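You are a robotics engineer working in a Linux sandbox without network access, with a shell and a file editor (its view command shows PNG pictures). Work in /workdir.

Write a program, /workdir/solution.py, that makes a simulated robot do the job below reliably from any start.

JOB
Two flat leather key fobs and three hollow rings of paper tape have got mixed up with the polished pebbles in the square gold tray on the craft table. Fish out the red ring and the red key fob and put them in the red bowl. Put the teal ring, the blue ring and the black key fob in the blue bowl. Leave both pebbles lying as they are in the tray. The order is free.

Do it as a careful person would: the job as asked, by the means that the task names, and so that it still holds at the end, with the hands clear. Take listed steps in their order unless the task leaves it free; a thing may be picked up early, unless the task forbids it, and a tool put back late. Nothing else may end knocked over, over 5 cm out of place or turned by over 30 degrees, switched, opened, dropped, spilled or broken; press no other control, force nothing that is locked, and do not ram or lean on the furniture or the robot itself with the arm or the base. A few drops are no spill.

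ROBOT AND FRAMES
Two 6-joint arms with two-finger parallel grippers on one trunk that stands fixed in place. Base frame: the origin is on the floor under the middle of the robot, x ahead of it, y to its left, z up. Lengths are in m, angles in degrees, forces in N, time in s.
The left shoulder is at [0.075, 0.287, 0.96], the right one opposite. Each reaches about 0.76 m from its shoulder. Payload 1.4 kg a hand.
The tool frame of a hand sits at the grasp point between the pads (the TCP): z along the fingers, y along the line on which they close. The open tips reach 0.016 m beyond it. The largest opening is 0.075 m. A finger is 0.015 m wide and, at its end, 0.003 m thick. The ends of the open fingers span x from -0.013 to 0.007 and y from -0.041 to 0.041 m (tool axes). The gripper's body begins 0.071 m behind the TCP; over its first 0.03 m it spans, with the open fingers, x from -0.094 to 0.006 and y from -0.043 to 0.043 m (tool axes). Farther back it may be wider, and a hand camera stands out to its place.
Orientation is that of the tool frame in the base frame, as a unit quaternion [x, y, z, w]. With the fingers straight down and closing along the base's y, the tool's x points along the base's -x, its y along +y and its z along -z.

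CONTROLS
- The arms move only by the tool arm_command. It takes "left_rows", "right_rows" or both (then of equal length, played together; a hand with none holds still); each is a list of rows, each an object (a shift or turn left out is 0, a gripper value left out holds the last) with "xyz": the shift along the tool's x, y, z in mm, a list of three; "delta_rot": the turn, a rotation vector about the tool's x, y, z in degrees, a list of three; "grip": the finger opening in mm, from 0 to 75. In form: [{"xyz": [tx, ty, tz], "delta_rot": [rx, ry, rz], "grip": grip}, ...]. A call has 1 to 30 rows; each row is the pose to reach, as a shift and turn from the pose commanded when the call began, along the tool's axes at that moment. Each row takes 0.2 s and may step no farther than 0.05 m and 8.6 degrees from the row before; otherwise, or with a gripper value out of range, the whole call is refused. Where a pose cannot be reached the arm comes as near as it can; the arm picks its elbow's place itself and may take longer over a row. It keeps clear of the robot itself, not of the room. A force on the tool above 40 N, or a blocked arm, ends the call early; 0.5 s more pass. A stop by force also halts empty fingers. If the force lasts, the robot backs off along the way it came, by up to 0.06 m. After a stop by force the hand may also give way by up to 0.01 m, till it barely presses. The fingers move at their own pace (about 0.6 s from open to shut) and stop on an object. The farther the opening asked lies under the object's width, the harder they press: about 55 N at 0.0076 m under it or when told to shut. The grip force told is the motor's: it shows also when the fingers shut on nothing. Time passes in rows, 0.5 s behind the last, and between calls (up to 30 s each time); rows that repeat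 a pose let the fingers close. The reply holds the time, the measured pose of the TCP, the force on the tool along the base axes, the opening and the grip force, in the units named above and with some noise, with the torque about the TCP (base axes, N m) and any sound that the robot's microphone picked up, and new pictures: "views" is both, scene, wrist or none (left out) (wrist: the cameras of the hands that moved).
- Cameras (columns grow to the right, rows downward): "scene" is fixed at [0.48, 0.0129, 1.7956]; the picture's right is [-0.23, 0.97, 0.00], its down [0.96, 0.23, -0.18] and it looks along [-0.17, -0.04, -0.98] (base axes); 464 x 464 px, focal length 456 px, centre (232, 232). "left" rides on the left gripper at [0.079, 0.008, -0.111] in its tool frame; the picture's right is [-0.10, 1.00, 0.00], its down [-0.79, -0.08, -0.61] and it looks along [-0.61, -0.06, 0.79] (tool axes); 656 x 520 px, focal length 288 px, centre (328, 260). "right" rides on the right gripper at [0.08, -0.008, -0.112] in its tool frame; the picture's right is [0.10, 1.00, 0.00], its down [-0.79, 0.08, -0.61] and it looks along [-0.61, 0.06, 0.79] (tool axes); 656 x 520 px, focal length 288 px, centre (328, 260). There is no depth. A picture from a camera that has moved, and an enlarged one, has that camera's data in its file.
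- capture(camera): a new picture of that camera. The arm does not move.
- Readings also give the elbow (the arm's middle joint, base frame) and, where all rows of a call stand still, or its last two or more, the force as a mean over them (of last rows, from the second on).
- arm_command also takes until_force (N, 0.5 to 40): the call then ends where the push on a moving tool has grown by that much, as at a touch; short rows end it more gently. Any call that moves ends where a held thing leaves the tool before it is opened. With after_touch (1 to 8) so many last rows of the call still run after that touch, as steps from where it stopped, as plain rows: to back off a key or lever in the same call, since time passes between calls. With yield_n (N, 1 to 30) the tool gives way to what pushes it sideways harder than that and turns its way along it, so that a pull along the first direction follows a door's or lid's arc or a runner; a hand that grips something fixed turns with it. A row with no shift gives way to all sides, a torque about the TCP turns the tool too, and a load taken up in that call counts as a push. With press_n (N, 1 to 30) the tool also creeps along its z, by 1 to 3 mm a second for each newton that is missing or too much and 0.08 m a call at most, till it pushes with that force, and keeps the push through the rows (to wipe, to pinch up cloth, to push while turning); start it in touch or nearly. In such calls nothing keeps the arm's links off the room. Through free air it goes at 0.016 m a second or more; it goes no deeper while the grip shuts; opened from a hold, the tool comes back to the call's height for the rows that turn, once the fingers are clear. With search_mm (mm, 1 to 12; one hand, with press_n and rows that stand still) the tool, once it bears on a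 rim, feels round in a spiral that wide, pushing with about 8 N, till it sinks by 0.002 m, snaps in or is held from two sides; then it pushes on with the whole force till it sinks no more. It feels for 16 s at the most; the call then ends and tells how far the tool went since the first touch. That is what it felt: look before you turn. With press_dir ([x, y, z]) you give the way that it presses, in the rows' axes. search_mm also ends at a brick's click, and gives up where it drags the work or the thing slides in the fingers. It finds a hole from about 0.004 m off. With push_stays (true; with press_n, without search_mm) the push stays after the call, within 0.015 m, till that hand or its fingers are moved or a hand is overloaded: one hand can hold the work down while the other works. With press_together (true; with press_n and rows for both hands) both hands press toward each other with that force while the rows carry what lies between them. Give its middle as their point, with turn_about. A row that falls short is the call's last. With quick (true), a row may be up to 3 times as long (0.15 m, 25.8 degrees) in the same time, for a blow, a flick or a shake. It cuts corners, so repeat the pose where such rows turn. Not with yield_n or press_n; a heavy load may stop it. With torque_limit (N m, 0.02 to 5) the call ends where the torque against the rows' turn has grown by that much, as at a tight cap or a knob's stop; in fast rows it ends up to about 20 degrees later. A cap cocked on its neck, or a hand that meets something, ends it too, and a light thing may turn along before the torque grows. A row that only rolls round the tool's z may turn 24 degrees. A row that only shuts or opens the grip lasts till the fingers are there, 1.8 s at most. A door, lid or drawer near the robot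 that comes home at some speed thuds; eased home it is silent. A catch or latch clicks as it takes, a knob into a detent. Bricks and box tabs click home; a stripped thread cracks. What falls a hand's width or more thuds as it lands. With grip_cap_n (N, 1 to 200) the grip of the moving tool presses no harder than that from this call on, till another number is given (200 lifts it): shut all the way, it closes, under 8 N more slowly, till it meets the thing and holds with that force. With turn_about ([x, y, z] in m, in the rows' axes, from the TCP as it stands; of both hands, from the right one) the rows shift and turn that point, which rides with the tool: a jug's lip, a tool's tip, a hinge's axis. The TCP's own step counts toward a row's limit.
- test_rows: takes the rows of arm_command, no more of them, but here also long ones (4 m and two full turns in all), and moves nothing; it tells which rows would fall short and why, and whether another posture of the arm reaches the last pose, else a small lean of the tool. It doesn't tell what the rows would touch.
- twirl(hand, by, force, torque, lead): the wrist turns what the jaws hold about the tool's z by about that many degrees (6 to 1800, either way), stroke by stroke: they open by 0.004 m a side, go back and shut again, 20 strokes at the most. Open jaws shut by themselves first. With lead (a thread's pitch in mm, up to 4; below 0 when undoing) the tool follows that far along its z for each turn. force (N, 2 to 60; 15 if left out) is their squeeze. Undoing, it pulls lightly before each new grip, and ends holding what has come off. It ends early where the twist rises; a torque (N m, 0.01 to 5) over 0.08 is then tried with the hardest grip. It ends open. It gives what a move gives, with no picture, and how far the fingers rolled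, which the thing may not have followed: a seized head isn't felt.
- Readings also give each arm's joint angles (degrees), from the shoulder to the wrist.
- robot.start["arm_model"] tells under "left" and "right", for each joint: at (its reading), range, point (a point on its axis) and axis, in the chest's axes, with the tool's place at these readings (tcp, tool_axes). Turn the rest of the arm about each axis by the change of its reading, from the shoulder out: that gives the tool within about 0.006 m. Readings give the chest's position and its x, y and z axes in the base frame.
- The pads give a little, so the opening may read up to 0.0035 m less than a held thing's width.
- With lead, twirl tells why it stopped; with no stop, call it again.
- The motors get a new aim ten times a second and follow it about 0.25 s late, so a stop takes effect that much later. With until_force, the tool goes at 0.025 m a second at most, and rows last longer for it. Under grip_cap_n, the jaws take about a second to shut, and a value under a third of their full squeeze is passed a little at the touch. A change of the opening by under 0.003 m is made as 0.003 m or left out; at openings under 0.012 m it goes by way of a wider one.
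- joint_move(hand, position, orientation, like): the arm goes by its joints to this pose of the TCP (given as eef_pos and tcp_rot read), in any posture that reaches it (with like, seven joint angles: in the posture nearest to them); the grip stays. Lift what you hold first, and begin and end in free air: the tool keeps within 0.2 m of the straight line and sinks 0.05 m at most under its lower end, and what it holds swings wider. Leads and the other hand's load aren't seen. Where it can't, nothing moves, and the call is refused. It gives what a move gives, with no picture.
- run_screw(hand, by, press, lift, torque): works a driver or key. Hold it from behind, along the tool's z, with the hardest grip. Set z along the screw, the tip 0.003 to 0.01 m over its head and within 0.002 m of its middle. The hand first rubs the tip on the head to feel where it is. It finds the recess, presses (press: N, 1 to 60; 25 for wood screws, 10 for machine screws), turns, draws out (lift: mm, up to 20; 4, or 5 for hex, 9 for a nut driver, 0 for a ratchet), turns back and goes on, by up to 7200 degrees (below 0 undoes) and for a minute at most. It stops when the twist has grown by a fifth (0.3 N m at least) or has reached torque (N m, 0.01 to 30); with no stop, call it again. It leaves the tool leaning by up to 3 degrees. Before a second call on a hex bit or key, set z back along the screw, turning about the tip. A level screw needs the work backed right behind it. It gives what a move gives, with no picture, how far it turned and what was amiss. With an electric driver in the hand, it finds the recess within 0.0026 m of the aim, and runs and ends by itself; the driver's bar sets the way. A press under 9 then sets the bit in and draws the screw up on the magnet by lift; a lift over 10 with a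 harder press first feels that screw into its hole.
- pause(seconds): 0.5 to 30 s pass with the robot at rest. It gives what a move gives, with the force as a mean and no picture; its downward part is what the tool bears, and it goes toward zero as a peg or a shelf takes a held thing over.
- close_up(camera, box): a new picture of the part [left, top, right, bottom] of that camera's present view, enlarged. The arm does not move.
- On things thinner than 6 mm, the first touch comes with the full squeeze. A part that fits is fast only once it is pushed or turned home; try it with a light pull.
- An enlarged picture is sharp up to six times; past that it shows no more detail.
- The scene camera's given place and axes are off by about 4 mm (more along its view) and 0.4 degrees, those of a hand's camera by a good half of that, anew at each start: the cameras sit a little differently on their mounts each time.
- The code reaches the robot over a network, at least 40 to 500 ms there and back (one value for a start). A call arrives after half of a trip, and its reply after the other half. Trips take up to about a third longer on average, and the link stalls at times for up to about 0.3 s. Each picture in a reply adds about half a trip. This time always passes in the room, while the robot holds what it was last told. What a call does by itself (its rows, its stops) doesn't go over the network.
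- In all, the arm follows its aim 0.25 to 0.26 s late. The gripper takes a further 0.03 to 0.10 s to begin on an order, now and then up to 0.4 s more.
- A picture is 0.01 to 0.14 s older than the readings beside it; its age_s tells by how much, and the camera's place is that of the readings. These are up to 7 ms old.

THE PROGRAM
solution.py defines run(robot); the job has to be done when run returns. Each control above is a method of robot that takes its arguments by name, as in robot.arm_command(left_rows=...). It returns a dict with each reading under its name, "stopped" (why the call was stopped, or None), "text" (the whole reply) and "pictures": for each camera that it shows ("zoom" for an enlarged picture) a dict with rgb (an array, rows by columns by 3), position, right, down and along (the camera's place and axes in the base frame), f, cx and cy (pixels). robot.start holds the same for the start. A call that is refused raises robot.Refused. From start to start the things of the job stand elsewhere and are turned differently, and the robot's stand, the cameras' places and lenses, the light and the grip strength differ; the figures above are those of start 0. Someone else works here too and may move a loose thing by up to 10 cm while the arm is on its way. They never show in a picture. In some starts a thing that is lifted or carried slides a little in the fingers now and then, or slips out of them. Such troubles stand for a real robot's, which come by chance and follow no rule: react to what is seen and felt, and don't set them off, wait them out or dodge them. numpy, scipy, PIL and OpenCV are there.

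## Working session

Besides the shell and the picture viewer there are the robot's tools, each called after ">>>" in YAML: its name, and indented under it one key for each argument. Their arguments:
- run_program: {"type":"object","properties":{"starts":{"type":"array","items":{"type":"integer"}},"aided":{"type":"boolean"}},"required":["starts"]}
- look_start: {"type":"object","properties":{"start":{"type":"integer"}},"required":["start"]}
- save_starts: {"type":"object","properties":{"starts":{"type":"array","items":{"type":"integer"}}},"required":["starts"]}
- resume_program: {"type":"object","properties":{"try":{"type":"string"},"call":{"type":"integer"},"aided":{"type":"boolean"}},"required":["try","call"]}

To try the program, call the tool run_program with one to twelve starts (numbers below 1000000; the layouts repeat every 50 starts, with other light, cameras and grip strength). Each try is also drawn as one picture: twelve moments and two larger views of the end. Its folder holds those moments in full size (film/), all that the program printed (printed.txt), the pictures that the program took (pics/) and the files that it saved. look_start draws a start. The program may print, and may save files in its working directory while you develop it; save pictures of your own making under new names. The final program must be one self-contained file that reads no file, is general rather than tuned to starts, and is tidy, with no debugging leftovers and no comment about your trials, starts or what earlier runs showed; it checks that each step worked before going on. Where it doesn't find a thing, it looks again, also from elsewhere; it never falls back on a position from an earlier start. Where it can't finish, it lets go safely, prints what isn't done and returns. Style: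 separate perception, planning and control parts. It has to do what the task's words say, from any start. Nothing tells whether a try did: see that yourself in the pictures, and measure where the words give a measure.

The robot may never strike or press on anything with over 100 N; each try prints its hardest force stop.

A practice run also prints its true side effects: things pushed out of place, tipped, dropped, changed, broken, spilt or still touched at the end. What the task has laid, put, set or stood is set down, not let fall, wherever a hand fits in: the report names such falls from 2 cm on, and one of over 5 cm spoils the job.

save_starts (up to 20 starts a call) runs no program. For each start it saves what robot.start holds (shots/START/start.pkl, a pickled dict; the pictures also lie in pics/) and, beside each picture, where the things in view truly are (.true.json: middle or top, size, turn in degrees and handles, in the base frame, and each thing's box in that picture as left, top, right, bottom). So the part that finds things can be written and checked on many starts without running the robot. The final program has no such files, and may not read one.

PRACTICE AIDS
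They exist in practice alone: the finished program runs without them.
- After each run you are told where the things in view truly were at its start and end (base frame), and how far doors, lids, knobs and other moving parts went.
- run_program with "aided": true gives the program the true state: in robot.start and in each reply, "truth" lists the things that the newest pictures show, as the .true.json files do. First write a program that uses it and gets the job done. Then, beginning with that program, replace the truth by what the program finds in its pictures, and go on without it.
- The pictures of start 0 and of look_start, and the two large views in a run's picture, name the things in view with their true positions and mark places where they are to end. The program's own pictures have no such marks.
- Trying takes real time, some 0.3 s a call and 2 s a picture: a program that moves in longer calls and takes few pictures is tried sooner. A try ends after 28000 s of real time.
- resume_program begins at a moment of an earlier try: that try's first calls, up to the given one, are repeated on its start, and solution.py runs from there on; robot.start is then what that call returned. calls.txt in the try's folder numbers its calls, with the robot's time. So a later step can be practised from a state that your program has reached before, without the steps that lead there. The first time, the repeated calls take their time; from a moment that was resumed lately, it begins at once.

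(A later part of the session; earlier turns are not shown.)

>>> run_program:
  starts: [0,2,19]
  aided: true

```text
start 0: the program ran to its end; ended at 301 s after 157 calls; force stops 0; side effects: my washi is still touched; key fob black was dropped, not set down; leather key fob was let fall 5 cm into its place; picture: runs/004_start0/film.png
truly, at the start (base frame, m): paper tape roll middle [0.475, -0.05, 0.812], turned 90.0 degrees; cat bowl middle [0.359, -0.287, 0.82], turned -4.0 degrees; paper tape roll middle [0.475, 0.055, 0.812], turned 90.0 degrees; cat bowl middle [0.494, 0.244, 0.82], turned 0.0 degrees; paper tape roll middle [0.36, 0.0, 0.812], turned 90.0 degrees; leather key fob middle [0.405, 0.065, 0.806], turned -180.0 degrees; leather key fob middle [0.405, -0.065, 0.806], turned -180.0 degrees; gold tray middle [0.425, 0.0, 0.822], turned 90.0 degrees; polished pebble middle [0.44, 0.002, 0.813], turned 180.0 degrees; polished pebble middle [0.515, 0.003, 0.813], turned 90.0 degrees; resin pendant mould middle [0.62, 0.06, 0.808], turned 90.0 degrees; felt flower middle [0.61, -0.19, 0.804], turned 90.0 degrees; resin pendant mould middle [0.62, -0.01, 0.808], turned 90.0 degrees
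truly, at the end (base frame, m): paper tape roll middle [0.364, -0.283, 0.816], turned 72.0 degrees; cat bowl middle [0.358, -0.284, 0.82], turned -4.0 degrees; paper tape roll middle [0.52, 0.239, 0.815], turned 106.0 degrees; cat bowl middle [0.494, 0.244, 0.82], turned 1.0 degrees; paper tape roll middle [0.232, 0.498, 0.98], turned 179.0 degrees; leather key fob middle [0.49, 0.225, 0.807], turned -109.0 degrees; leather key fob middle [0.357, -0.283, 0.807], turned 100.0 degrees; leftover yarn ball middle [0.61, -0.53, 0.825], turned 90.0 degrees; thread spool middle [0.63, 0.53, 0.826], turned 90.0 degrees; badge blank middle [0.63, 0.44, 0.802], turned 90.0 degrees
[0.12 0.1  0.02] lead [3.1 0.1 8.2]
      [log 132 ['left'] ]
      miss [-0.1  0.   0.6] [-0. -0. -0.] lead [3.1 0.1 8.2]
      [log 135 ['scene'] ]
  red bowl 0.70 [ 0.3535 -0.2882  0.8202]
  blue bowl 0.86 [0.4884 0.2402 0.8202]
      [log 136 ['zoom'] ]
  tray 1.00 [ 0.4209 -0.0041  0.8225] 0.1
  red key fob 0.00 [ 0.248  -0.0459  0.8058]
  red ring 0.00 [ 0.2843 -0.0574  0.812 ]
  black key fob 0.09 [0.4936 0.0016 0.8058]
  teal ring 0.00 [ 0.2843 -0.0574  0.812 ]
  blue ring 0.71 [ 0.3558 -0.0039  0.812 ]
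  pebbles [array([ 0.436, -0.002]), array([0.511, 0.002])]
blue ring left
    grasp lean 15 closing [0.64 0.77 0.  ] gap 0.062 cost 0.0
      [log 138 ['left'] ]
    support [1.] sight [1.]
    error [-4.   1.  -3.2] [-0.23 -0.6  -0.33]
    grasp lean 15 closing [0.64 0.77 0.  ] gap 0.062 cost 0.0
      miss [-2.6  0.5 -7.8] [ 0.65  0.47 -0.11] lead [0. 0. 0.]
      miss [ 0.4 -0.6  0.8] [-0.17 -0.09 -0.08] lead [-2.6  0.5 -7.8]
      miss [0.9 0.5 0.8] [-0.09  0.13 -0.06] lead [-2.6  0.5 -7.8]
      [log 142 ['left'] ]
    support [1.] sight [1.]
    error [-3.1  1.  -3. ] [ 0.06 -0.94 -0.31]
      miss [0.  0.4 1.2] [-0.4   0.1  -0.08] lead [-2.6  0.5 -7.8]
      at [0.  1.2 0.9]
    gap 0.0433 6.2 [0.2 0.3 2.5]
      miss [ 4.  -3.3 14.1] [-1.43 -1.19  0.12] lead [-2.6  0.5 -7.8]
      miss [ 0.  -0.1  1.7] [-0.29 -0.14 -0.02] lead [ 1.4 -2.8  6.3]
    gap 0.0433 6.4
    release cost 5.2 lean 9 closing [0.17 0.98 0.  ]
      at [-0.7  1.7 -8.3]
      [log 150 ['left'] ]
SETBACK bowl not seen
      [log 152 ['scene'] ]
  red bowl 0.72 [ 0.3536 -0.288   0.8202]
  blue bowl 0.86 [0.4884 0.2402 0.8202]
      [log 153 ['zoom'] ]
  tray 1.00 [ 0.4209 -0.0041  0.8225] 0.1
  red key fob 0.00 [ 0.2481 -0.0408  0.8058]
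  red ring 0.00 [ 0.285  -0.0568  0.812 ]
  black key fob 0.09 [0.4936 0.0016 0.8058]
  teal ring 0.00 [ 0.285  -0.0568  0.812 ]
  blue ring 0.00 [0.4885 0.1225 0.812 ]
  pebbles [array([ 0.436, -0.004]), array([0.511, 0.002])]
not found: blue ring
      [log 154 ['scene'] ]
  red bowl 0.75 [ 0.3536 -0.288   0.8202]
  blue bowl 0.86 [0.4884 0.2402 0.8202]
      [log 155 ['zoom'] ]
  tray 1.00 [ 0.4209 -0.0041  0.8225] 0.1
  red key fob 0.00 [ 0.248  -0.0473  0.8058]
  red ring 0.00 [ 0.2847 -0.0574  0.812 ]
  black key fob 0.09 [0.4936 0.0016 0.8058]
  teal ring 0.00 [ 0.2847 -0.0574  0.812 ]
  blue ring 0.00 [0.4912 0.1116 0.812 ]
  pebbles [array([ 0.436, -0.002]), array([0.511, 0.002])]
      [log 156 ['zoom'] ]
      [log 157 ['zoom'] ]

start 2: the program ran to its end; ended at 258 s after 137 calls; force stops 0; side effects: key fob black on the floor; my washi is still touched; my washi is still touched; picture: runs/004_start2/film.png
truly, at the start (base frame, m): paper tape roll middle [0.575, -0.1, 0.812], turned 90.0 degrees; cat bowl middle [0.509, -0.362, 0.82], turned -1.0 degrees; paper tape roll middle [0.575, 0.005, 0.812], turned 90.0 degrees; cat bowl middle [0.504, 0.242, 0.82], turned 174.0 degrees; paper tape roll middle [0.46, -0.05, 0.812], turned 90.0 degrees; leather key fob middle [0.505, 0.015, 0.806], turned -180.0 degrees; leather key fob middle [0.505, -0.115, 0.806], turned -180.0 degrees; gold tray middle [0.525, -0.05, 0.822], turned 90.0 degrees; polished pebble middle [0.54, -0.048, 0.813], turned 180.0 degrees; polished pebble middle [0.615, -0.047, 0.813], turned 90.0 degrees
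truly, at the end (base frame, m): paper tape roll middle [0.231, -0.495, 0.976], turned 18.0 degrees; cat bowl middle [0.509, -0.362, 0.82], turned -1.0 degrees; paper tape roll middle [0.529, 0.241, 0.813], turned 101.0 degrees; cat bowl middle [0.504, 0.242, 0.82], turned 174.0 degrees; paper tape roll middle [0.229, 0.502, 0.97], turned 179.0 degrees; leather key fob middle [0.275, 0.45, 0.002], turned 160.0 degrees; leather key fob middle [0.509, -0.364, 0.807], turned 79.0 degrees
truly, parts that move: glue gun dock power switch turns from 0 (shut) to 24 (open) degrees: -0 at the start, -0 to -0 on the way, -0 at the end
bowl 0.88 [ 0.506  -0.3535  0.8203]
  blue bowl 0.91 [0.4998 0.2491 0.8203]
      [log 114 ['zoom'] ]
  tray 0.83 [ 0.5219 -0.043   0.8225] 0.3
  red key fob 0.00 [ 0.6239 -0.1188  0.8058]
  red ring 0.00 [ 0.6435 -0.1245  0.812 ]
  black key fob 0.22 [0.5612 0.1112 0.8058]
  teal ring 0.00 [ 0.6435 -0.1245  0.812 ]
  blue ring 0.84 [ 0.4562 -0.0433  0.812 ]
  pebbles [array([ 0.61 , -0.041]), array([ 0.534, -0.041])]
blue ring left
    grasp lean 21 closing [0.64 0.77 0.  ] gap 0.062 cost 0.6
      [log 116 ['left'] ]
    support [1.] sight [1.]
    error [-8.4  4.6  1.9] [-1.   -3.23 -0.36]
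    grasp lean 21 closing [0.64 0.77 0.  ] gap 0.062 cost 0.6
      miss [-0.8 -0.8 -5.9] [ 0.89  0.11 -0.07] lead [0. 0. 0.]
      miss [ 1.  -0.4  0.7] [-0.54 -0.09 -0.07] lead [-0.8 -0.8 -5.9]
      miss [0.2 0.4 0.1] [-0.46 -0.12  0.05] lead [-0.8 -0.8 -5.9]
      [log 120 ['left'] ]
    support [1.] sight [1.]
    error [-6.3  4.9  1.5] [-1.03 -2.98 -0.41]
      miss [-0.2 -0.6  2. ] [-0.49 -0.23  0.08] lead [-0.8 -0.8 -5.9]
      miss [ 1.1 -1.1  8. ] [-0.53 -0.34  0.08] lead [-1.  -1.4 -3.9]
      miss [ 1.8 -1.8  7.1] [-0.78 -0.62  0.15] lead [ 0.  -2.6  4.2]
      miss [-0.1  1.  -1.5] [ 0.02 -0.06 -0.19] lead [ 1.8 -4.4 11.3]
      at [-1.8  2.7 -5.4]
    gap 0.0434 6.7 [-0.3  1.2 -5.2]
      miss [-1.6  1.4 -2.3] [ 0.4   0.21 -0.29] lead [ 1.8 -4.4 11.3]
    gap 0.0434 7.0
    release cost 3.4 lean 15 closing [0. 1. 0.]
      at [-1.4  4.5 -7.1]
      [log 130 ['left'] ]
SETBACK bowl not seen
      [log 132 ['scene'] ]
  red bowl 0.88 [ 0.5062 -0.3536  0.8203]
  blue bowl 0.93 [0.4998 0.2491 0.8203]
      [log 133 ['zoom'] ]
  tray 0.83 [ 0.5218 -0.043   0.8225] 0.3
  red key fob 0.00 [ 0.6401 -0.1285  0.8058]
  red ring 0.00 [ 0.6435 -0.1247  0.812 ]
  black key fob 0.22 [0.5603 0.1112 0.8058]
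  teal ring 0.00 [ 0.6435 -0.1247  0.812 ]
  blue ring 0.00 [ 0.6432 -0.0716  0.812 ]
  pebbles [array([ 0.611, -0.04 ]), array([ 0.535, -0.04 ])]
not found: blue ring
      [log 134 ['scene'] ]
  red bowl 0.88 [ 0.5058 -0.3532  0.8203]
  blue bowl 0.90 [0.4998 0.2491 0.8203]
      [log 135 ['zoom'] ]
  tray 0.81 [ 0.5219 -0.043   0.8225] 0.3
  red key fob 0.00 [ 0.6239 -0.1162  0.8058]
  red ring 0.00 [ 0.6435 -0.1243  0.812 ]
  black key fob 0.23 [0.5574 0.1112 0.8058]
  teal ring 0.00 [ 0.6435 -0.1243  0.812 ]
  blue ring 0.00 [ 0.6435 -0.074   0.812 ]
  pebbles [array([ 0.611, -0.04 ]), array([ 0.535, -0.041])]
      [log 136 ['zoom'] ]
      [log 137 ['zoom'] ]

start 19: the program ran to its end; ended at 242 s after 147 calls; force stops 0; side effects: key fob red on the floor; my washi is still touched; my washi is still touched; key fob red was dropped, not set down; leather key fob was let fall 94 cm into its place; picture: runs/004_start19/film.png
truly, at the start (base frame, m): paper tape roll middle [0.575, 0.0, 0.812], turned 90.0 degrees; cat bowl middle [0.451, -0.274, 0.82], turned -173.0 degrees; paper tape roll middle [0.575, 0.105, 0.812], turned 90.0 degrees; cat bowl middle [0.58, 0.373, 0.82], turned 29.0 degrees; paper tape roll middle [0.46, 0.05, 0.812], turned 90.0 degrees; leather key fob middle [0.505, 0.115, 0.806], turned -180.0 degrees; leather key fob middle [0.505, -0.015, 0.806], turned -180.0 degrees; leather key fob middle [0.73, -0.23, 0.802], turned 90.0 degrees; gold tray middle [0.525, 0.05, 0.822], turned 90.0 degrees; felt flower middle [0.71, -0.14, 0.804], turned 90.0 degrees; polished pebble middle [0.54, 0.052, 0.813], turned 180.0 degrees; leftover yarn ball middle [0.71, -0.48, 0.825], turned 90.0 degrees; polished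 pebble middle [0.615, 0.053, 0.813], turned 90.0 degrees; wooden star plaque middle [0.736, -0.06, 0.804], turned 90.0 degrees
truly, at the end (base frame, m): paper tape roll middle [0.215, -0.48, 0.973], turned 22.0 degrees; cat bowl middle [0.451, -0.274, 0.82], turned -173.0 degrees; paper tape roll middle [0.607, 0.378, 0.816], turned 122.0 degrees; cat bowl middle [0.58, 0.373, 0.82], turned 29.0 degrees; paper tape roll middle [0.225, 0.479, 0.981], turned 169.0 degrees; leather key fob middle [0.582, 0.373, 0.807], turned 31.0 degrees; leather key fob middle [0.217, -0.494, 0.002], turned 28.0 degrees
truly, parts that move: glue gun dock power switch turns from 0 (shut) to 24 (open) degrees: -0 at the start, -0 to -0 on the way, -0 at the end
 10.7]
      [log 121 ['left'] ]
      miss [0.  0.  0.1] [0. 0. 0.] lead [ 1.6  1.  10.7]
      [log 124 ['scene'] ]
  red bowl 0.94 [ 0.4569 -0.2819  0.8203]
  blue bowl 0.78 [0.5893 0.3707 0.8203]
      [log 125 ['zoom'] ]
  tray 1.00 [0.5328 0.0436 0.8225] -0.0
  red key fob 0.00 [0.6847 0.0601 0.8058]
  red ring 0.00 [0.6862 0.0478 0.812 ]
  black key fob 0.15 [0.6416 0.055  0.8058]
  teal ring 0.00 [0.629  0.1624 0.812 ]
  blue ring 0.86 [0.4673 0.0441 0.812 ]
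  pebbles [array([0.623, 0.047]), array([0.546, 0.048])]
blue ring left
    grasp lean 15 closing [0.5  0.87 0.  ] gap 0.062 cost 0.0
      [log 127 ['left'] ]
    support [1.] sight [1.]
    error [ 8.5  6.1 -5.9] [2.05 3.33 1.16]
    grasp lean 15 closing [0.5  0.87 0.  ] gap 0.062 cost 0.0
      miss [ 0.5 -2.  -3.7] [0.14 0.24 0.16] lead [0. 0. 0.]
      miss [ 1.7 -1.1  0. ] [ 0.03 -0.08  0.28] lead [ 0.5 -2.  -3.7]
      miss [-1.9  1.3 -3.4] [ 0.17  0.25 -0.17] lead [ 0.5 -2.  -3.7]
      miss [-0.7  1.2  0.7] [-0.12  0.07 -0.21] lead [-1.4 -0.7 -7. ]
      [log 132 ['left'] ]
    support [0.98] sight [1.]
    error [ 9.2  7.2 -5.9] [1.91 2.73 1.3 ]
      miss [0.  0.1 0.9] [-0.07  0.07 -0.02] lead [-1.4 -0.7 -7. ]
      at [-0.8  1.2 -0.1]
    gap 0.042 4.7 [-0.1  0.4  1.9]
      miss [ 1.8 -1.  15.9] [-0.83 -1.34  0.04] lead [-1.4 -0.7 -7. ]
      miss [-0.5  0.5 -2.7] [0.17 0.21 0.04] lead [ 0.4 -1.7  8.9]
    gap 0.042 4.7
    release cost 3.6 lean 15 closing [-0.17  0.98  0.  ]
      at [  1.9   1.8 -10.6]
      [log 140 ['left'] ]
SETBACK bowl not seen
      [log 142 ['scene'] ]
  red bowl 0.92 [ 0.457  -0.2821  0.8203]
  blue bowl 0.75 [0.5894 0.3707 0.8203]
      [log 143 ['zoom'] ]
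  tray 1.00 [0.5328 0.0437 0.8225] -0.0
  red key fob 0.00 [0.6818 0.0588 0.8058]
  red ring 0.00 [0.6859 0.0487 0.812 ]
  black key fob 0.15 [0.6421 0.052  0.8058]
  teal ring 0.00 [0.631  0.1625 0.812 ]
  blue ring 0.00 [0.6313 0.1625 0.812 ]
  pebbles [array([0.624, 0.047]), array([0.546, 0.048])]
not found: blue ring
      [log 144 ['scene'] ]
  red bowl 0.94 [ 0.4571 -0.2822  0.8203]
  blue bowl 0.75 [0.5894 0.3706 0.8203]
      [log 145 ['zoom'] ]
  tray 1.00 [0.5328 0.0436 0.8225] -0.0
  red key fob 0.00 [0.684  0.059  0.8058]
  red ring 0.00 [0.6861 0.0482 0.812 ]
  black key fob 0.15 [0.6422 0.0512 0.8058]
  teal ring 0.00 [0.6322 0.1624 0.812 ]
  blue ring 0.00 [0.6414 0.1535 0.812 ]
  pebbles [array([0.624, 0.047]), array([0.546, 0.048])]
      [log 146 ['zoom'] ]
      [log 147 ['zoom'] ]
```

```bash
cd /workdir && cat runs/004_start0/printed.txt | grep -v "^  \(red\|blue\|black\|teal\|tray\|pebbles\)" | head -220
```

```text
      [log 3 ['scene'] ]
      [log 4 ['zoom'] ]
red key fob right
    grasp lean 6 closing [-1.   -0.01  0.  ] gap 0.058 cost 0.1
      [log 6 ['right'] ]
    mount [2.4 1.2 2. ]
    support [1.   0.98 1.   0.   1.  ] sight [1.   1.   1.   0.   0.62]
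    error [-1.4 -8.6 -2.8] [0.62 1.81 3.23]
    grasp lean 6 closing [-1.   -0.01  0.  ] gap 0.058 cost 0.1
      miss [-2.3 -1.  -3.9] [-0.67  0.51  0.01] lead [0. 0. 0.]
      miss [-0.2 -0.5 -0.9] [-0.17  0.21 -0.02] lead [-2.3 -1.  -3.9]
      miss [ 0.1 -0.  -1.6] [-0.09  0.13 -0.02] lead [-2.3 -1.  -3.9]
      [log 10 ['right'] ]
    support [1.   0.98 1.   0.   1.  ] sight [1.   0.75 0.5  0.   0.41]
    error [-1.6 -9.  -1.9] [0.1  1.89 3.5 ]
      miss [ 0.1 -0.3 -2.7] [ 0.24  0.23 -0.29] lead [-2.3 -1.  -3.9]
      miss [1.  0.6 0.6] [ 0.25 -0.11  0.01] lead [-2.2 -1.4 -6.6]
      down 2: [0.7 0.7 0.2] [ 0.25 -0.11  0.01] F [-1.1, 0.3, 3.3]
      down 4: [0.7 0.8 0.3] [ 0.25 -0.11  0.01] F [-0.8, -0.4, 3.7]
    gap 0.0391 11.1 [2.1 1.  0.3]
      miss [ 3.3  3.2 13.5] [ 1.18 -1.28  0.23] lead [-2.2 -1.4 -6.6]
      miss [ 0.  -0.6  0.3] [ 0.09 -0.25  0.15] lead [1.1 1.8 7. ]
    gap 0.0391 11.5
    release cost 0.3 lean 6 closing [-0.17  0.98  0.  ]
      at [-2.5 -3.4 -6.7]
      [log 20 ['right'] ]
    bowl support [0.74] [0.73]
    error [-6.  -4.6 -0.4] [1.39 0.46 3.61]
      miss [ 0.1 -2.8 -8.9] [-1.05  0.4   0.11] lead [1.1 1.8 7. ]
      miss [-3.8 -1.  -2.8] [-0.29  0.84  0.04] lead [ 1.2 -1.  -1.9]
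      miss [0.3 0.1 0.8] [ 0.28 -0.12  0.05] lead [-2.6 -1.9 -4.6]
      miss [0.7 0.4 0.6] [ 0.27 -0.01  0.05] lead [-2.6 -1.9 -4.6]
      down 2: [ 0.2  0.1 -0.5] [ 0.28 -0.12  0.05] F [-1.2, 0.9, 3.8]
      down 4: [ 0.2  0.2 -0.2] [ 0.27 -0.01  0.05] F [-1.0, -0.1, 5.4]
    released at [-0.0002 -0.0003 -0.014 ]
      miss [6.3 0.7 7.8] [ 0.43 -1.68 -0.01] lead [-2.6 -1.9 -4.6]
      miss [-0.4  0.4  0.6] [ 0.13 -0.1   0.  ] lead [ 3.7 -1.2  3.2]
      [log 32 ['right'] ]
      miss [-1.2  0.2 -0.5] [0.08 0.24 0.12] lead [ 3.7 -1.2  3.2]
      [log 35 ['scene'] ]
      [log 36 ['zoom'] ]
red ring right
    grasp lean 15 closing [-0.5   0.87  0.  ] gap 0.062 cost 0.0
      [log 38 ['right'] ]
    support [1. 1. 1. 1.] sight [1.   1.   0.84 0.77]
    error [ -3.6 -11.5  -3.9] [0.35 1.22 3.53]
    grasp lean 15 closing [-0.5   0.87  0.  ] gap 0.062 cost 0.0
      miss [-1.4  0.4 -6.2] [-0.21  0.46  0.07] lead [0. 0. 0.]
      miss [-0.1  0.2 -1.1] [-0.11  0.12  0.08] lead [-1.4  0.4 -6.2]
      miss [-0.9 -0.3 -1.8] [-0.17  0.34  0.09] lead [-1.4  0.4 -6.2]
      [log 42 ['right'] ]
    support [1. 1. 1. 1.] sight [1.   1.   0.55 0.55]
    error [ -3.3 -11.8  -3.4] [0.13 1.19 3.5 ]
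      miss [-1.6 -0.2 -1.7] [0.03 0.38 0.11] lead [-1.4  0.4 -6.2]
      miss [-0.3 -0.1  1.1] [ 0.01  0.16 -0.15] lead [-3.   0.2 -7.9]
      at [0.7 0.1 0. ]
    gap 0.0422 6.8 [1.6 0.6 3.5]
      miss [ 4.6  2.7 17.8] [ 1.09 -1.6  -0.05] lead [-3.   0.2 -7.9]
      miss [-0.3 -0.4 -0.8] [-0.04 -0.25 -0.02] lead [1.6 2.9 9.9]
    gap 0.0418 7.2
    release cost 0.0 lean 15 closing [-0.17  0.98  0.  ]
      at [ -2.9  -3.9 -10.2]
      [log 51 ['right'] ]
    bowl support [0.69] [0.77]
    error [-10.   -4.5   0.5] [-0.29  1.24  3.65]
      miss [ -3.1  -3.8 -14. ] [-0.78  1.14  0.01] lead [1.6 2.9 9.9]
      miss [-0.2 -1.4  0.9] [-0.55  0.1   0.03] lead [-1.5 -0.9 -4.1]
      miss [-0.5 -0.2 -0.4] [-0.46  0.23  0.04] lead [-1.5 -0.9 -4.1]
      down 2: [-1.1 -0.3 -3. ] [-0.46  0.23  0.04] F [-1.7, 0.2, 5.9]
      down 4: [-1.  -0.5 -1.7] [-0.47  0.34  0.05] F [0.1, 0.9, 7.3]
    released at [ 0.0011  0.0005 -0.0029]
      miss [3.  0.2 7.7] [ 0.13 -1.05  0.  ] lead [-1.5 -0.9 -4.1]
      miss [0.5 0.  0.9] [-0.08 -0.25 -0.01] lead [ 1.5 -0.7  3.7]
      [log 62 ['right'] ]
      miss [-0.4  0.2  0.3] [-0.02  0.13 -0.01] lead [ 1.5 -0.7  3.7]
      [log 65 ['scene'] ]
      [log 66 ['zoom'] ]
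black key fob left
    grasp lean 6 closing [1. 0. 0.] gap 0.058 cost 0.1
      [log 68 ['left'] ]
    mount [ 4.   1.1 -7.9]
    support [1.   0.98 1.  ] sight [1.   1.   0.55]
    error [-2.1  0.2 -0.7] [ 0.44  0.62 -0.55]
    grasp lean 6 closing [1. 0. 0.] gap 0.058 cost 0.1
      miss [-0.4  0.2 -4.2] [0.21 0.48 0.1 ] lead [0. 0. 0.]
      miss [-1.1  0.4 -1.4] [0.3 0.4 0.1] lead [-0.4  0.2 -4.2]
      miss [-0.4  1.  -2.2] [0.3  0.4  0.18] lead [-0.4  0.2 -4.2]
      [log 72 ['left'] ]
    support [1.   0.96 1.  ] sight [1.   0.86 0.39]
    error [-2.7  0.5 -0.7] [ 0.22  0.43 -0.78]
      miss [-0.8  1.3 -2.9] [0.02 0.09 0.03] lead [-0.4  0.2 -4.2]
      miss [0.2 0.3 0.3] [-0.06  0.01  0.03] lead [-1.3  1.5 -7.1]
      down 2: [-0.1  0.4 -0.2] [0.02 0.09 0.03] F [0.2, -0.1, 3.7]
      down 4: [-0.2  0.3 -0.1] [ 0.02  0.08 -0.13] F [-0.8, -0.7, 3.6]
    gap 0.0391 11.6 [2.2 0.  0.5]
      miss [ 2.9 -3.3 14.1] [-0.9  -1.38 -0.09] lead [-1.3  1.5 -7.1]
      miss [-1.3  0.8 -1.3] [ 0.24  0.24 -0.01] lead [ 1.6 -1.8  7. ]
    gap 0.0391 11.5
    release cost 0.4 lean 6 closing [0.17 0.98 0.  ]
    stop: stopped in row 13 (left hand): the held thing left the tool; the commanded pose is now the measured one
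SETBACK stopped in row 13 (left hand): the held thing left the tool; the commanded pose is now the measured one
      miss [ 0.7 -0.1  1.3] [-0.   -0.12 -0.11] lead [0. 0. 0.]
      [log 84 ['scene'] ]
      [log 85 ['zoom'] ]
not found: black key fob
      [log 86 ['scene'] ]
      [log 87 ['zoom'] ]
teal ring left
    grasp lean 15 closing [0.5  0.87 0.  ] gap 0.062 cost 0.0
      [log 89 ['left'] ]
    support [0.98 1.  ] sight [1.   0.92]
    error [-5.3 -0.4 -2.4] [-0.01 -0.35 -0.23]
    grasp lean 15 closing [0.5  0.87 0.  ] gap 0.062 cost 0.0
      miss [ 2.   0.5 -3. ] [ 0.32 -0.11 -0.14] lead [0. 0. 0.]
      miss [-0.4  2.2 -5.8] [ 0.58  0.42 -0.12] lead [0. 0. 0.]
      miss [0.2 1.1 0.1] [ 0.02  0.08 -0.19] lead [-0.4  2.2 -5.8]
      [log 93 ['left'] ]
    support [0.98 1.  ] sight [1.   0.73]
    error [-5.7 -1.5 -1.4] [-0.17 -0.63 -0.13]
      miss [-0.4  0.7 -1.1] [0.06 0.17 0.18] lead [-0.4  2.2 -5.8]
      at [ 0.   0.7 -0.5]
    gap 0.0422 6.2 [ 0.4 -0.3  0.9]
      miss [ 4.  -2.5 15.9] [-1.17 -1.59  0.16] lead [-0.4  2.2 -5.8]
    stop: stopped in row 1 (left hand): the held thing left the tool; the commanded pose is now the measured one
SETBACK stopped in row 1 (left hand): the held thing left the tool; the commanded pose is now the measured one
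      miss [ 0.8 -0.7  5.3] [-0.23 -0.41 -0.  ] lead [0. 0. 0.]
      miss [-0.9  0.7 -4.1] [ 0. -0.  0.] lead [ 0.8 -0.7  5.3]
      [log 104 ['scene'] ]
      [log 105 ['zoom'] ]
teal ring left
    grasp lean 15 closing [0.5  0.87 0.  ] gap 0.062 cost 0.0
      [log 107 ['left'] ]
    support [0.98 0.98] sight [1. 1.]
    error [-5.6 -0.1 -2.3] [-0.15 -0.58 -0.05]
    grasp lean 15 closing [0.5  0.87 0.  ] gap 0.062 cost 0.0
      miss [-1.7 -0.4 -7.8] [ 0.69  0.66 -0.08] lead [0. 0. 0.]
      miss [0.1 0.1 3.1] [-0.05 -0.34 -0.13] lead [-1.7 -0.4 -7.8]
      miss [-0.1  0.4  0.3] [ 0.12 -0.15 -0.12] lead [-1.7 -0.4 -7.8]
      [log 111 ['left'] ]
    support [0.97 1.  ] sight [1.   0.77]
    error [-4.7  0.4 -1.7] [-0.12 -0.76  0.16]
      miss [0.7 0.1 1.2] [-0.06 -0.05 -0.23] lead [-1.7 -0.4 -7.8]
      at [-0.1  0.4 -0.6]
    gap 0.0414 6.8 [1.  0.2 3.1]
      miss [ 3.5 -3.  17.3] [-1.02 -1.64 -0.08] lead [-1.7 -0.4 -7.8]
      miss [-0.2  0.9 -1.9] [-0.09  0.14  0.09] lead [ 1.8 -3.4  9.5]
    gap 0.0414 6.8
    release cost 5.5 lean 20 closing [0.17 0.98 0.  ]
      at [-0.3  3.5 -4.6]
      [log 119 ['left'] ]
    bowl support [0.72] [0.84]
    error [-6.9 -2.6 -0.4] [ 0.09 -0.25 -0.13]
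      miss [-1.2  5.  -8.2] [0.14 0.68 0.07] lead [ 1.8 -3.4  9.5]
      miss [-0.8 -0.6 -4. ] [-0.06  0.59 -0.19] lead [0.6 1.6 1.4]
      miss [ 0.3 -0.3 -1.4] [ 0.05 -0.01  0.19] lead [-0.2  1.1 -2.6]
      miss [-0.8 -0.3 -4. ] [0.08 0.23 0.19] lead [-0.2  1.1 -2.6]
      miss [-0.3  0.3 -0.4] [0.08 0.23 0.19] lead [-1.1  0.8 -6.6]
      down 2: [-1.3  0.2 -0.1] [0.1  0.46 0.19] F [-0.1, 0.5, 2.6]
      down 4: [-1.9  0.4  0.5] [0.12 0.68 0.19] F [-1.5, -0.6, 2.4]
    released at [ 0.0256 -0.0038 -0.003 ]
      miss [ 4.2 -0.7 14.8] [-0.28 -1.85 -0.02] lead [-1.1  0.8 -6.6]
      miss [-0.3  0.4  0.7] [0.12 0.1  0.02] lead [3.1 0.1 8.2]
      [log 132 ['left'] ]
      miss [-0.1  0.   0.6] [-0. -0. -0.] lead [3.1 0.1 8.2]
      [log 135 ['scene'] ]
      [log 136 ['zoom'] ]
blue ring left
    grasp lean 15 closing [0.64 0.77 0.  ] gap 0.062 cost 0.0
      [log 138 ['left'] ]
    support [1.] sight [1.]
    error [-4.   1.  -3.2] [-0.23 -0.6  -0.33]
    grasp lean 15 closing [0.64 0.77 0.  ] gap 0.062 cost 0.0
      miss [-2.6  0.5 -7.8] [ 0.65  0.47 -0.11] lead [0. 0. 0.]
      miss [ 0.4 -0.6  0.8] [-0.17 -0.09 -0.08] lead [-2.6  0.5 -7.8]
      miss [0.9 0.5 0.8] [-0.09  0.13 -0.06] lead [-2.6  0.5 -7.8]
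      [log 142 ['left'] ]
    support [1.] sight [1.]
    error [-3.1  1.  -3. ] [ 0.06 -0.94 -0.31]
      miss [0.  0.4 1.2] [-0.4   0.1  -0.08] lead [-2.6  0.5 -7.8]
      at [0.  1.2 0.9]
    gap 0.0433 6.2 [0.2 0.3 2.5]
      miss [ 4.  -3.3 14.1] [-1.43 -1.19  0.12] lead [-2.6  0.5 -7.8]
      miss [ 0.  -0.1  1.7] [-0.29 -0.14 -0.02] lead [ 1.4 -2.8  6.3]
    gap 0.0433 6.4
    release cost 5.2 lean 9 closing [0.17 0.98 0.  ]
      at [-0.7  1.7 -8.3]
      [log 150 ['left'] ]
SETBACK bowl not seen
      [log 152 ['scene'] ]
      [log 153 ['zoom'] ]
not found: blue ring
      [log 154 ['scene'] ]
      [log 155 ['zoom'] ]
      [log 156 ['zoom'] ]
      [log 157 ['zoom'] ]
```

View /workdir/runs/004_start0/film.png

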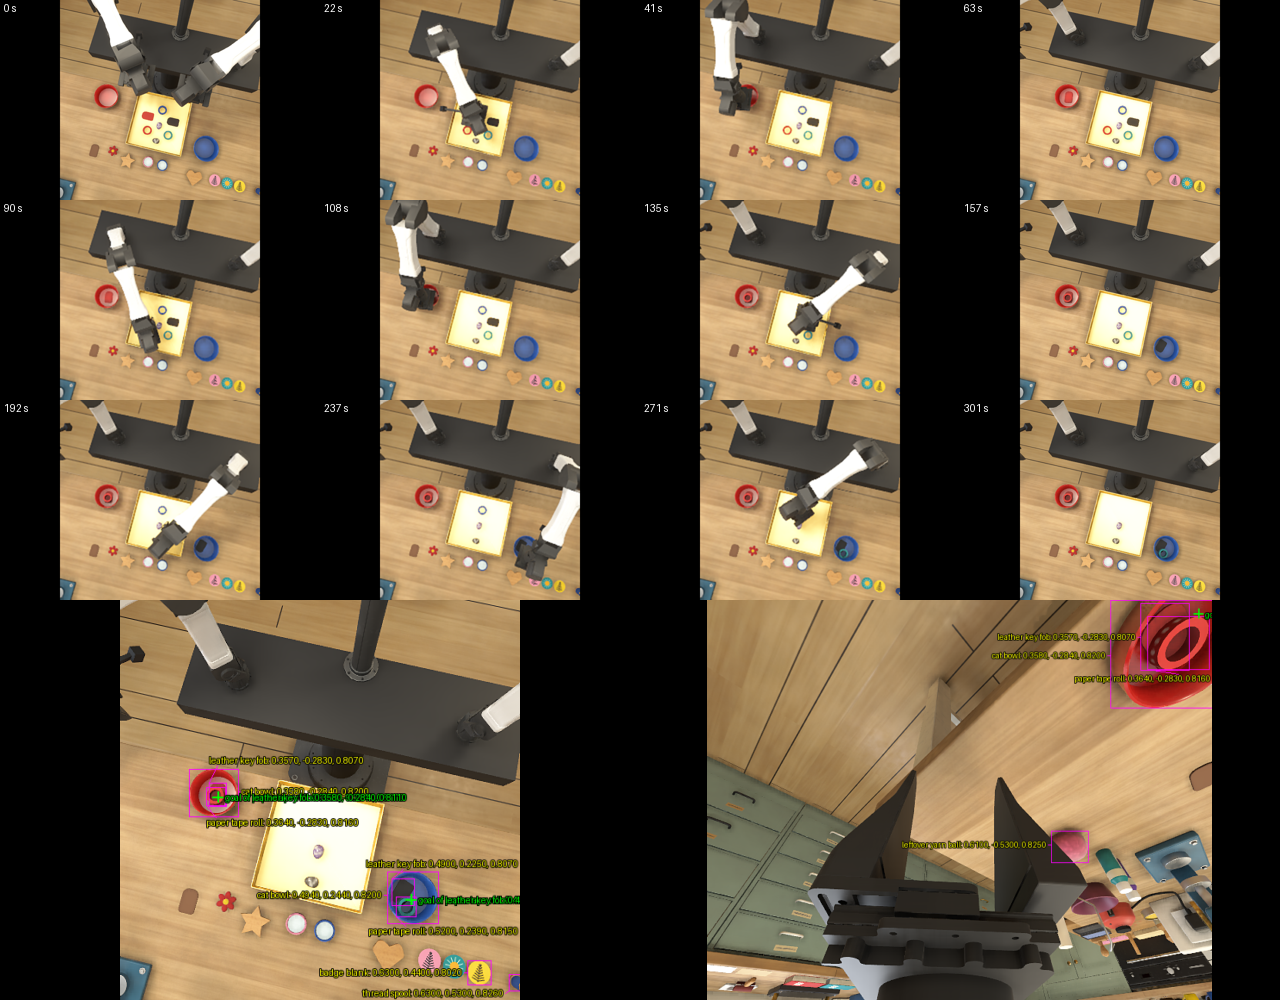

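```bash
cd /workdir && for s in 2 19; do echo ==== $s; cat runs/004_start$s/printed.txt | grep -v "^  \(red\|blue\|black\|teal\|tray\|pebbles\)" | grep -v "      miss"| head -150; done
```

```text
==== 2
      [log 3 ['scene'] ]
      [log 4 ['zoom'] ]
red key fob right
    grasp lean 6 closing [-1.   -0.01  0.  ] gap 0.058 cost 0.1
      [log 6 ['right'] ]
    mount [ 0.5 -3.4 -3.3]
    support [1.   0.98 1.   0.   1.  ] sight [1.   1.   1.   0.   0.56]
    error [-1.6  1.1 -1.9] [-1.84  1.27  1.29]
    grasp lean 6 closing [-1.   -0.01  0.  ] gap 0.058 cost 0.1
      [log 13 ['right'] ]
    support [1. 1. 1. 0. 1.] sight [1.   0.8  0.41 0.   0.41]
    error [-2.  3. -1.] [-2.78  1.42  1.46]
      down 2: [-2.4 -0.7 -3.8] [-0.58  0.34 -0.  ] F [4.0, 2.2, 0.4]
      down 4: [-2.  -0.9 -1.9] [-0.58  0.34 -0.  ] F [4.5, 1.0, 0.5]
    gap 0.0395 7.1 [-1.3 -0.4 -1.7]
    gap 0.0395 6.9
    release cost 0.1 lean 7 closing [0.17 0.98 0.  ]
      at [-2.3 -1.6 -3.2]
      [log 25 ['right'] ]
    bowl support [0.84] [0.7]
    error [-5.1 12.1 -2.6] [-1.46  1.53  1.54]
      down 2: [-1.7  0.9  1.2] [ 0.05 -0.03 -0.01] F [3.7, -0.2, 2.2]
      down 4: [-1.6  1.   1.6] [ 0.05 -0.03 -0.01] F [0.7, -0.3, 2.5]
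    released at [ 0.0016 -0.001  -0.016 ]
      [log 37 ['right'] ]
      [log 39 ['scene'] ]
      [log 40 ['zoom'] ]
red ring right
    grasp lean 24 closing [-0.34  0.94  0.  ] gap 0.062 cost 0.9
      [log 42 ['right'] ]
    support [1. 1. 1. 1.] sight [1.   1.   1.   0.36]
    error [-4.2  2.8 -5.6] [-1.89  1.71  0.79]
    grasp lean 24 closing [-0.34  0.94  0.  ] gap 0.062 cost 0.9
      [log 46 ['right'] ]
    support [0.98 1.   1.   0.95] sight [1.   0.88 0.86 0.31]
    error [-3.8  2.6 -5.2] [-2.24  1.72  0.62]
      at [ 0.1  0.3 -1.9]
    gap 0.0406 6.5 [-0.4  0.4 -0.9]
    gap 0.0406 6.1
    release cost 0.0 lean 24 closing [0.17 0.98 0.  ]
      at [-0.1 -1.3 -2.7]
      [log 54 ['right'] ]
SETBACK bowl not seen
      [log 57 ['scene'] ]
      [log 58 ['zoom'] ]
not found: red ring
      [log 59 ['scene'] ]
      [log 60 ['zoom'] ]
black key fob left
    grasp lean 21 closing [1.   0.01 0.  ] gap 0.058 cost 1.6
      [log 62 ['left'] ]
    mount [ 0.7  0.9 -0.6]
    support [1. 1. 1.] sight [1.   1.   0.77]
    error [-4.   6.4  2.6] [-0.66 -2.08 -0.61]
    grasp lean 27 closing [1.   0.01 0.  ] gap 0.058 cost 2.2
      [log 66 ['left'] ]
    support [0.89 0.91 1.  ] sight [1.   1.   0.39]
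    error [-5.3  3.   3.1] [ 0.71 -2.12 -0.27]
      down 2: [-0.9  0.5 -1.8] [ 0.2   0.01 -0.12] F [2.8, -1.1, 3.2]
      down 4: [-0.9  0.5 -1.7] [ 0.36  0.01 -0.12] F [4.1, -1.6, 3.8]
    gap 0.0394 11.9 [-0.6  2.  -1.5]
    gap 0.0394 11.2
    release cost 0.0 lean 28 closing [0.17 0.98 0.  ]
      at [-1.5  3.3 -5.7]
      [log 75 ['left'] ]
SETBACK bowl not seen
      [log 78 ['scene'] ]
      [log 79 ['zoom'] ]
not found: black key fob
      [log 80 ['scene'] ]
      [log 81 ['zoom'] ]
teal ring left
    grasp lean 33 closing [0.34 0.94 0.  ] gap 0.062 cost 1.8
      [log 83 ['left'] ]
    support [1. 1.] sight [1.   0.25]
    error [-9.1  5.1  4.3] [ 0.36 -2.63  0.37]
    grasp lean 33 closing [0.34 0.94 0.  ] gap 0.062 cost 1.8
      [log 90 ['left'] ]
    support [0.89 0.94] sight [1.   0.28]
    error [-8.   6.5  3.8] [-0.63 -2.36 -0.31]
      at [-0.2  0.8 -1.5]
    gap 0.0407 7.2 [0.1 0.6 2.3]
    gap 0.0407 7.3
    release cost 0.5 lean 33 closing [0.17 0.98 0.  ]
      at [-0.9  1.9 -3.5]
      [log 100 ['left'] ]
    bowl support [0.77] [0.69]
    error [-9.4  4.2  6.6] [ 1.54 -2.71 -0.44]
      down 2: [-0.6  0.   0.8] [ 0.06 -0.32 -0.04] F [-0.7, -0.7, 1.3]
      down 4: [-0.5  0.   1.8] [ 0.06 -0.32 -0.04] F [-1.2, 0.5, 3.1]
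    released at [ 0.024  -0.0028 -0.0066]
      [log 111 ['left'] ]
      [log 113 ['scene'] ]
      [log 114 ['zoom'] ]
blue ring left
    grasp lean 21 closing [0.64 0.77 0.  ] gap 0.062 cost 0.6
      [log 116 ['left'] ]
    support [1.] sight [1.]
    error [-8.4  4.6  1.9] [-1.   -3.23 -0.36]
    grasp lean 21 closing [0.64 0.77 0.  ] gap 0.062 cost 0.6
      [log 120 ['left'] ]
    support [1.] sight [1.]
    error [-6.3  4.9  1.5] [-1.03 -2.98 -0.41]
      at [-1.8  2.7 -5.4]
    gap 0.0434 6.7 [-0.3  1.2 -5.2]
    gap 0.0434 7.0
    release cost 3.4 lean 15 closing [0. 1. 0.]
      at [-1.4  4.5 -7.1]
      [log 130 ['left'] ]
SETBACK bowl not seen
      [log 132 ['scene'] ]
      [log 133 ['zoom'] ]
not found: blue ring
      [log 134 ['scene'] ]
      [log 135 ['zoom'] ]
      [log 136 ['zoom'] ]
      [log 137 ['zoom'] ]
==== 19
      [log 4 ['scene'] ]
      [log 5 ['zoom'] ]
red key fob right
    grasp lean 27 closing [-1. -0.  0.] gap 0.058 cost 2.2
      [log 7 ['right'] ]
    mount None
    support [1.   0.97 1.   1.   1.  ] sight [1.   1.   1.   0.25 0.73]
    error [11.9 -9.2 -2.3] [-2.07  0.23  1.08]
    grasp lean 24 closing [-1. -0.  0.] gap 0.058 cost 1.9
      [log 12 ['right'] ]
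    mount [-2.3 -2.2 -1. ]
    support [1.   0.88 1.   0.   1.  ] sight [1.   0.88 1.   0.   0.45]
    error [ 10.3 -10.8  -3.9] [-2.26  0.12  1.22]
      down 2: [-1.  -0.3  0.8] [0.02 0.25 0.2 ] F [1.0, -0.8, 3.0]
      down 4: [-1.2 -0.2  0.9] [-0.06  0.32  0.22] F [5.2, 2.5, 5.1]
    gap 0.0393 11.6 [ 2.  -0.8  1. ]
    gap 0.0393 11.8
    release cost 0.0 lean 24 closing [-0.17  0.98  0.  ]
      at [-0.9 -5.  -1.2]
      [log 23 ['right'] ]
SETBACK bowl not seen
      [log 27 ['scene'] ]
      [log 28 ['zoom'] ]
not found: red key fob
      [log 29 ['scene'] ]
      [log 30 ['zoom'] ]
red ring right
    grasp lean 33 closing [-0.34  0.94  0.  ] gap 0.062 cost 1.8
      [log 32 ['right'] ]
    support [1. 1. 1. 1.] sight [1.   1.   1.   0.23]
    error [  7.9 -11.   -4.4] [-2.12  0.4   0.81]
    grasp lean 33 closing [-0.34  0.94  0.  ] gap 0.062 cost 1.8
      [log 40 ['right'] ]
    support [0.95 1.   0.91 0.94] sight [1.   0.75 0.89 0.25]
    error [  8.6 -10.7  -5.9] [-2.3   0.46  0.7 ]
      at [-2.1 -0.6 -7.5]
    gap 0.0403 5.4 [-1.5 -0.4 -6.1]
    gap 0.0403 5.9
    release cost 0.0 lean 33 closing [-0.17  0.98  0.  ]
      at [-1.1 -2.3 -9.6]
      [log 50 ['right'] ]
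SETBACK bowl not seen
      [log 52 ['scene'] ]
      [log 53 ['zoom'] ]
not found: red ring
      [log 54 ['scene'] ]
      [log 55 ['zoom'] ]
black key fob left
    grasp lean 12 closing [1. 0. 0.] gap 0.058 cost 0.7
      [log 57 ['left'] ]
    mount None
    support [1.   0.98 1.  ] sight [1.   1.   0.52]
    error [ 3.3  8.1 -2.7] [2.37 5.01 1.14]
    grasp lean 6 closing [1. 0. 0.] gap 0.058 cost 0.1
      [log 63 ['left'] ]
    mount [ 1.7 -0.7  0.6]
    support [1.   0.96 1.  ] sight [1.   0.73 0.27]
    error [ 8.6  8.2 -2.6] [2.31 4.38 1.42]
      down 2: [-1.6  0.9 -2.8] [ 0.16  0.29 -0.19] F [2.6, -1.4, 0.0]
      down 4: [-2.1  1.4 -2.6] [ 0.4   0.54 -0.05] F [4.7, -1.6, -0.3]
    gap 0.0395 6.7 [-1.2  1.3 -2.2]
    gap 0.0395 7.7
    release cost 1.7 lean 6 closing [-0.87 -0.5   0.  ]
      at [ -1.    5.7 -10.1]
      [log 76 ['left'] ]
    bowl support [0.8] [0.78]
    error [ 4.7 -5.5 -4. ] [-0.67  5.89  1.15]
      down 2: [-2.  -1.2 -1.3] [-0.22  0.28  0.27] F [-1.3, 0.1, 2.6]
      down 4: [-2.1 -1.  -1.3] [-0.22  0.28  0.27] F [3.1, 0.2, 3.9]
    released at [ 0.0022  0.0011 -0.0131]
      [log 86 ['left'] ]
      [log 89 ['scene'] ]
      [log 90 ['zoom'] ]
teal ring left
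    grasp lean 18 closing [0.34 0.94 0.  ] gap 0.062 cost 0.3
      [log 92 ['left'] ]
    support [1. 1.] sight [1.   0.47]
    error [-0.   2.2 -7. ] [1.6  4.11 1.88]
    grasp lean 21 closing [0.34 0.94 0.  ] gap 0.062 cost 0.6
      [log 97 ['left'] ]
    support [1. 1.] sight [1.   0.25]
    error [ 2.9  3.6 -7.9] [1.04 3.96 1.82]
      at [-0.7 -0.3 -3. ]
    gap 0.0405 6.4 [-0.5  0.2 -2.9]
    gap 0.0405 6.0
    release cost 2.4 lean 27 closing [-0.17  0.98  0.  ]
      at [1.5 3.3 0.7]
      [log 108 ['left'] ]
    bowl support [0.67] [0.77]
    error [ 3.5 -6.3 -7.6] [-0.59  4.68  1.19]
      down 2: [ 0.2 -0.4 -1.7] [ 0.02 -0.06 -0.13] F [-1.0, 0.2, 1.8]
      down 4: [-0.4 -0.7 -1.3] [-0.01  0.3  -0.13] F [1.5, 0.4, 3.1]
    released at [ 0.0241  0.0039 -0.0012]
      [log 121 ['left'] ]
      [log 124 ['scene'] ]
      [log 125 ['zoom'] ]
blue ring left
    grasp lean 15 closing [0.5  0.87 0.  ] gap 0.062 cost 0.0
      [log 127 ['left'] ]
    support [1.] sight [1.]
    error [ 8.5  6.1 -5.9] [2.05 3.33 1.16]
    grasp lean 15 closing [0.5  0.87 0.  ] gap 0.062 cost 0.0
      [log 132 ['left'] ]
    support [0.98] sight [1.]
    error [ 9.2  7.2 -5.9] [1.91 2.73 1.3 ]
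      at [-0.8  1.2 -0.1]
    gap 0.042 4.7 [-0.1  0.4  1.9]
    gap 0.042 4.7
    release cost 3.6 lean 15 closing [-0.17  0.98  0.  ]
      at [  1.9   1.8 -10.6]
      [log 140 ['left'] ]
SETBACK bowl not seen
      [log 142 ['scene'] ]
      [log 143 ['zoom'] ]
not found: blue ring
      [log 144 ['scene'] ]
      [log 145 ['zoom'] ]
      [log 146 ['zoom'] ]
      [log 147 ['zoom'] ]
```

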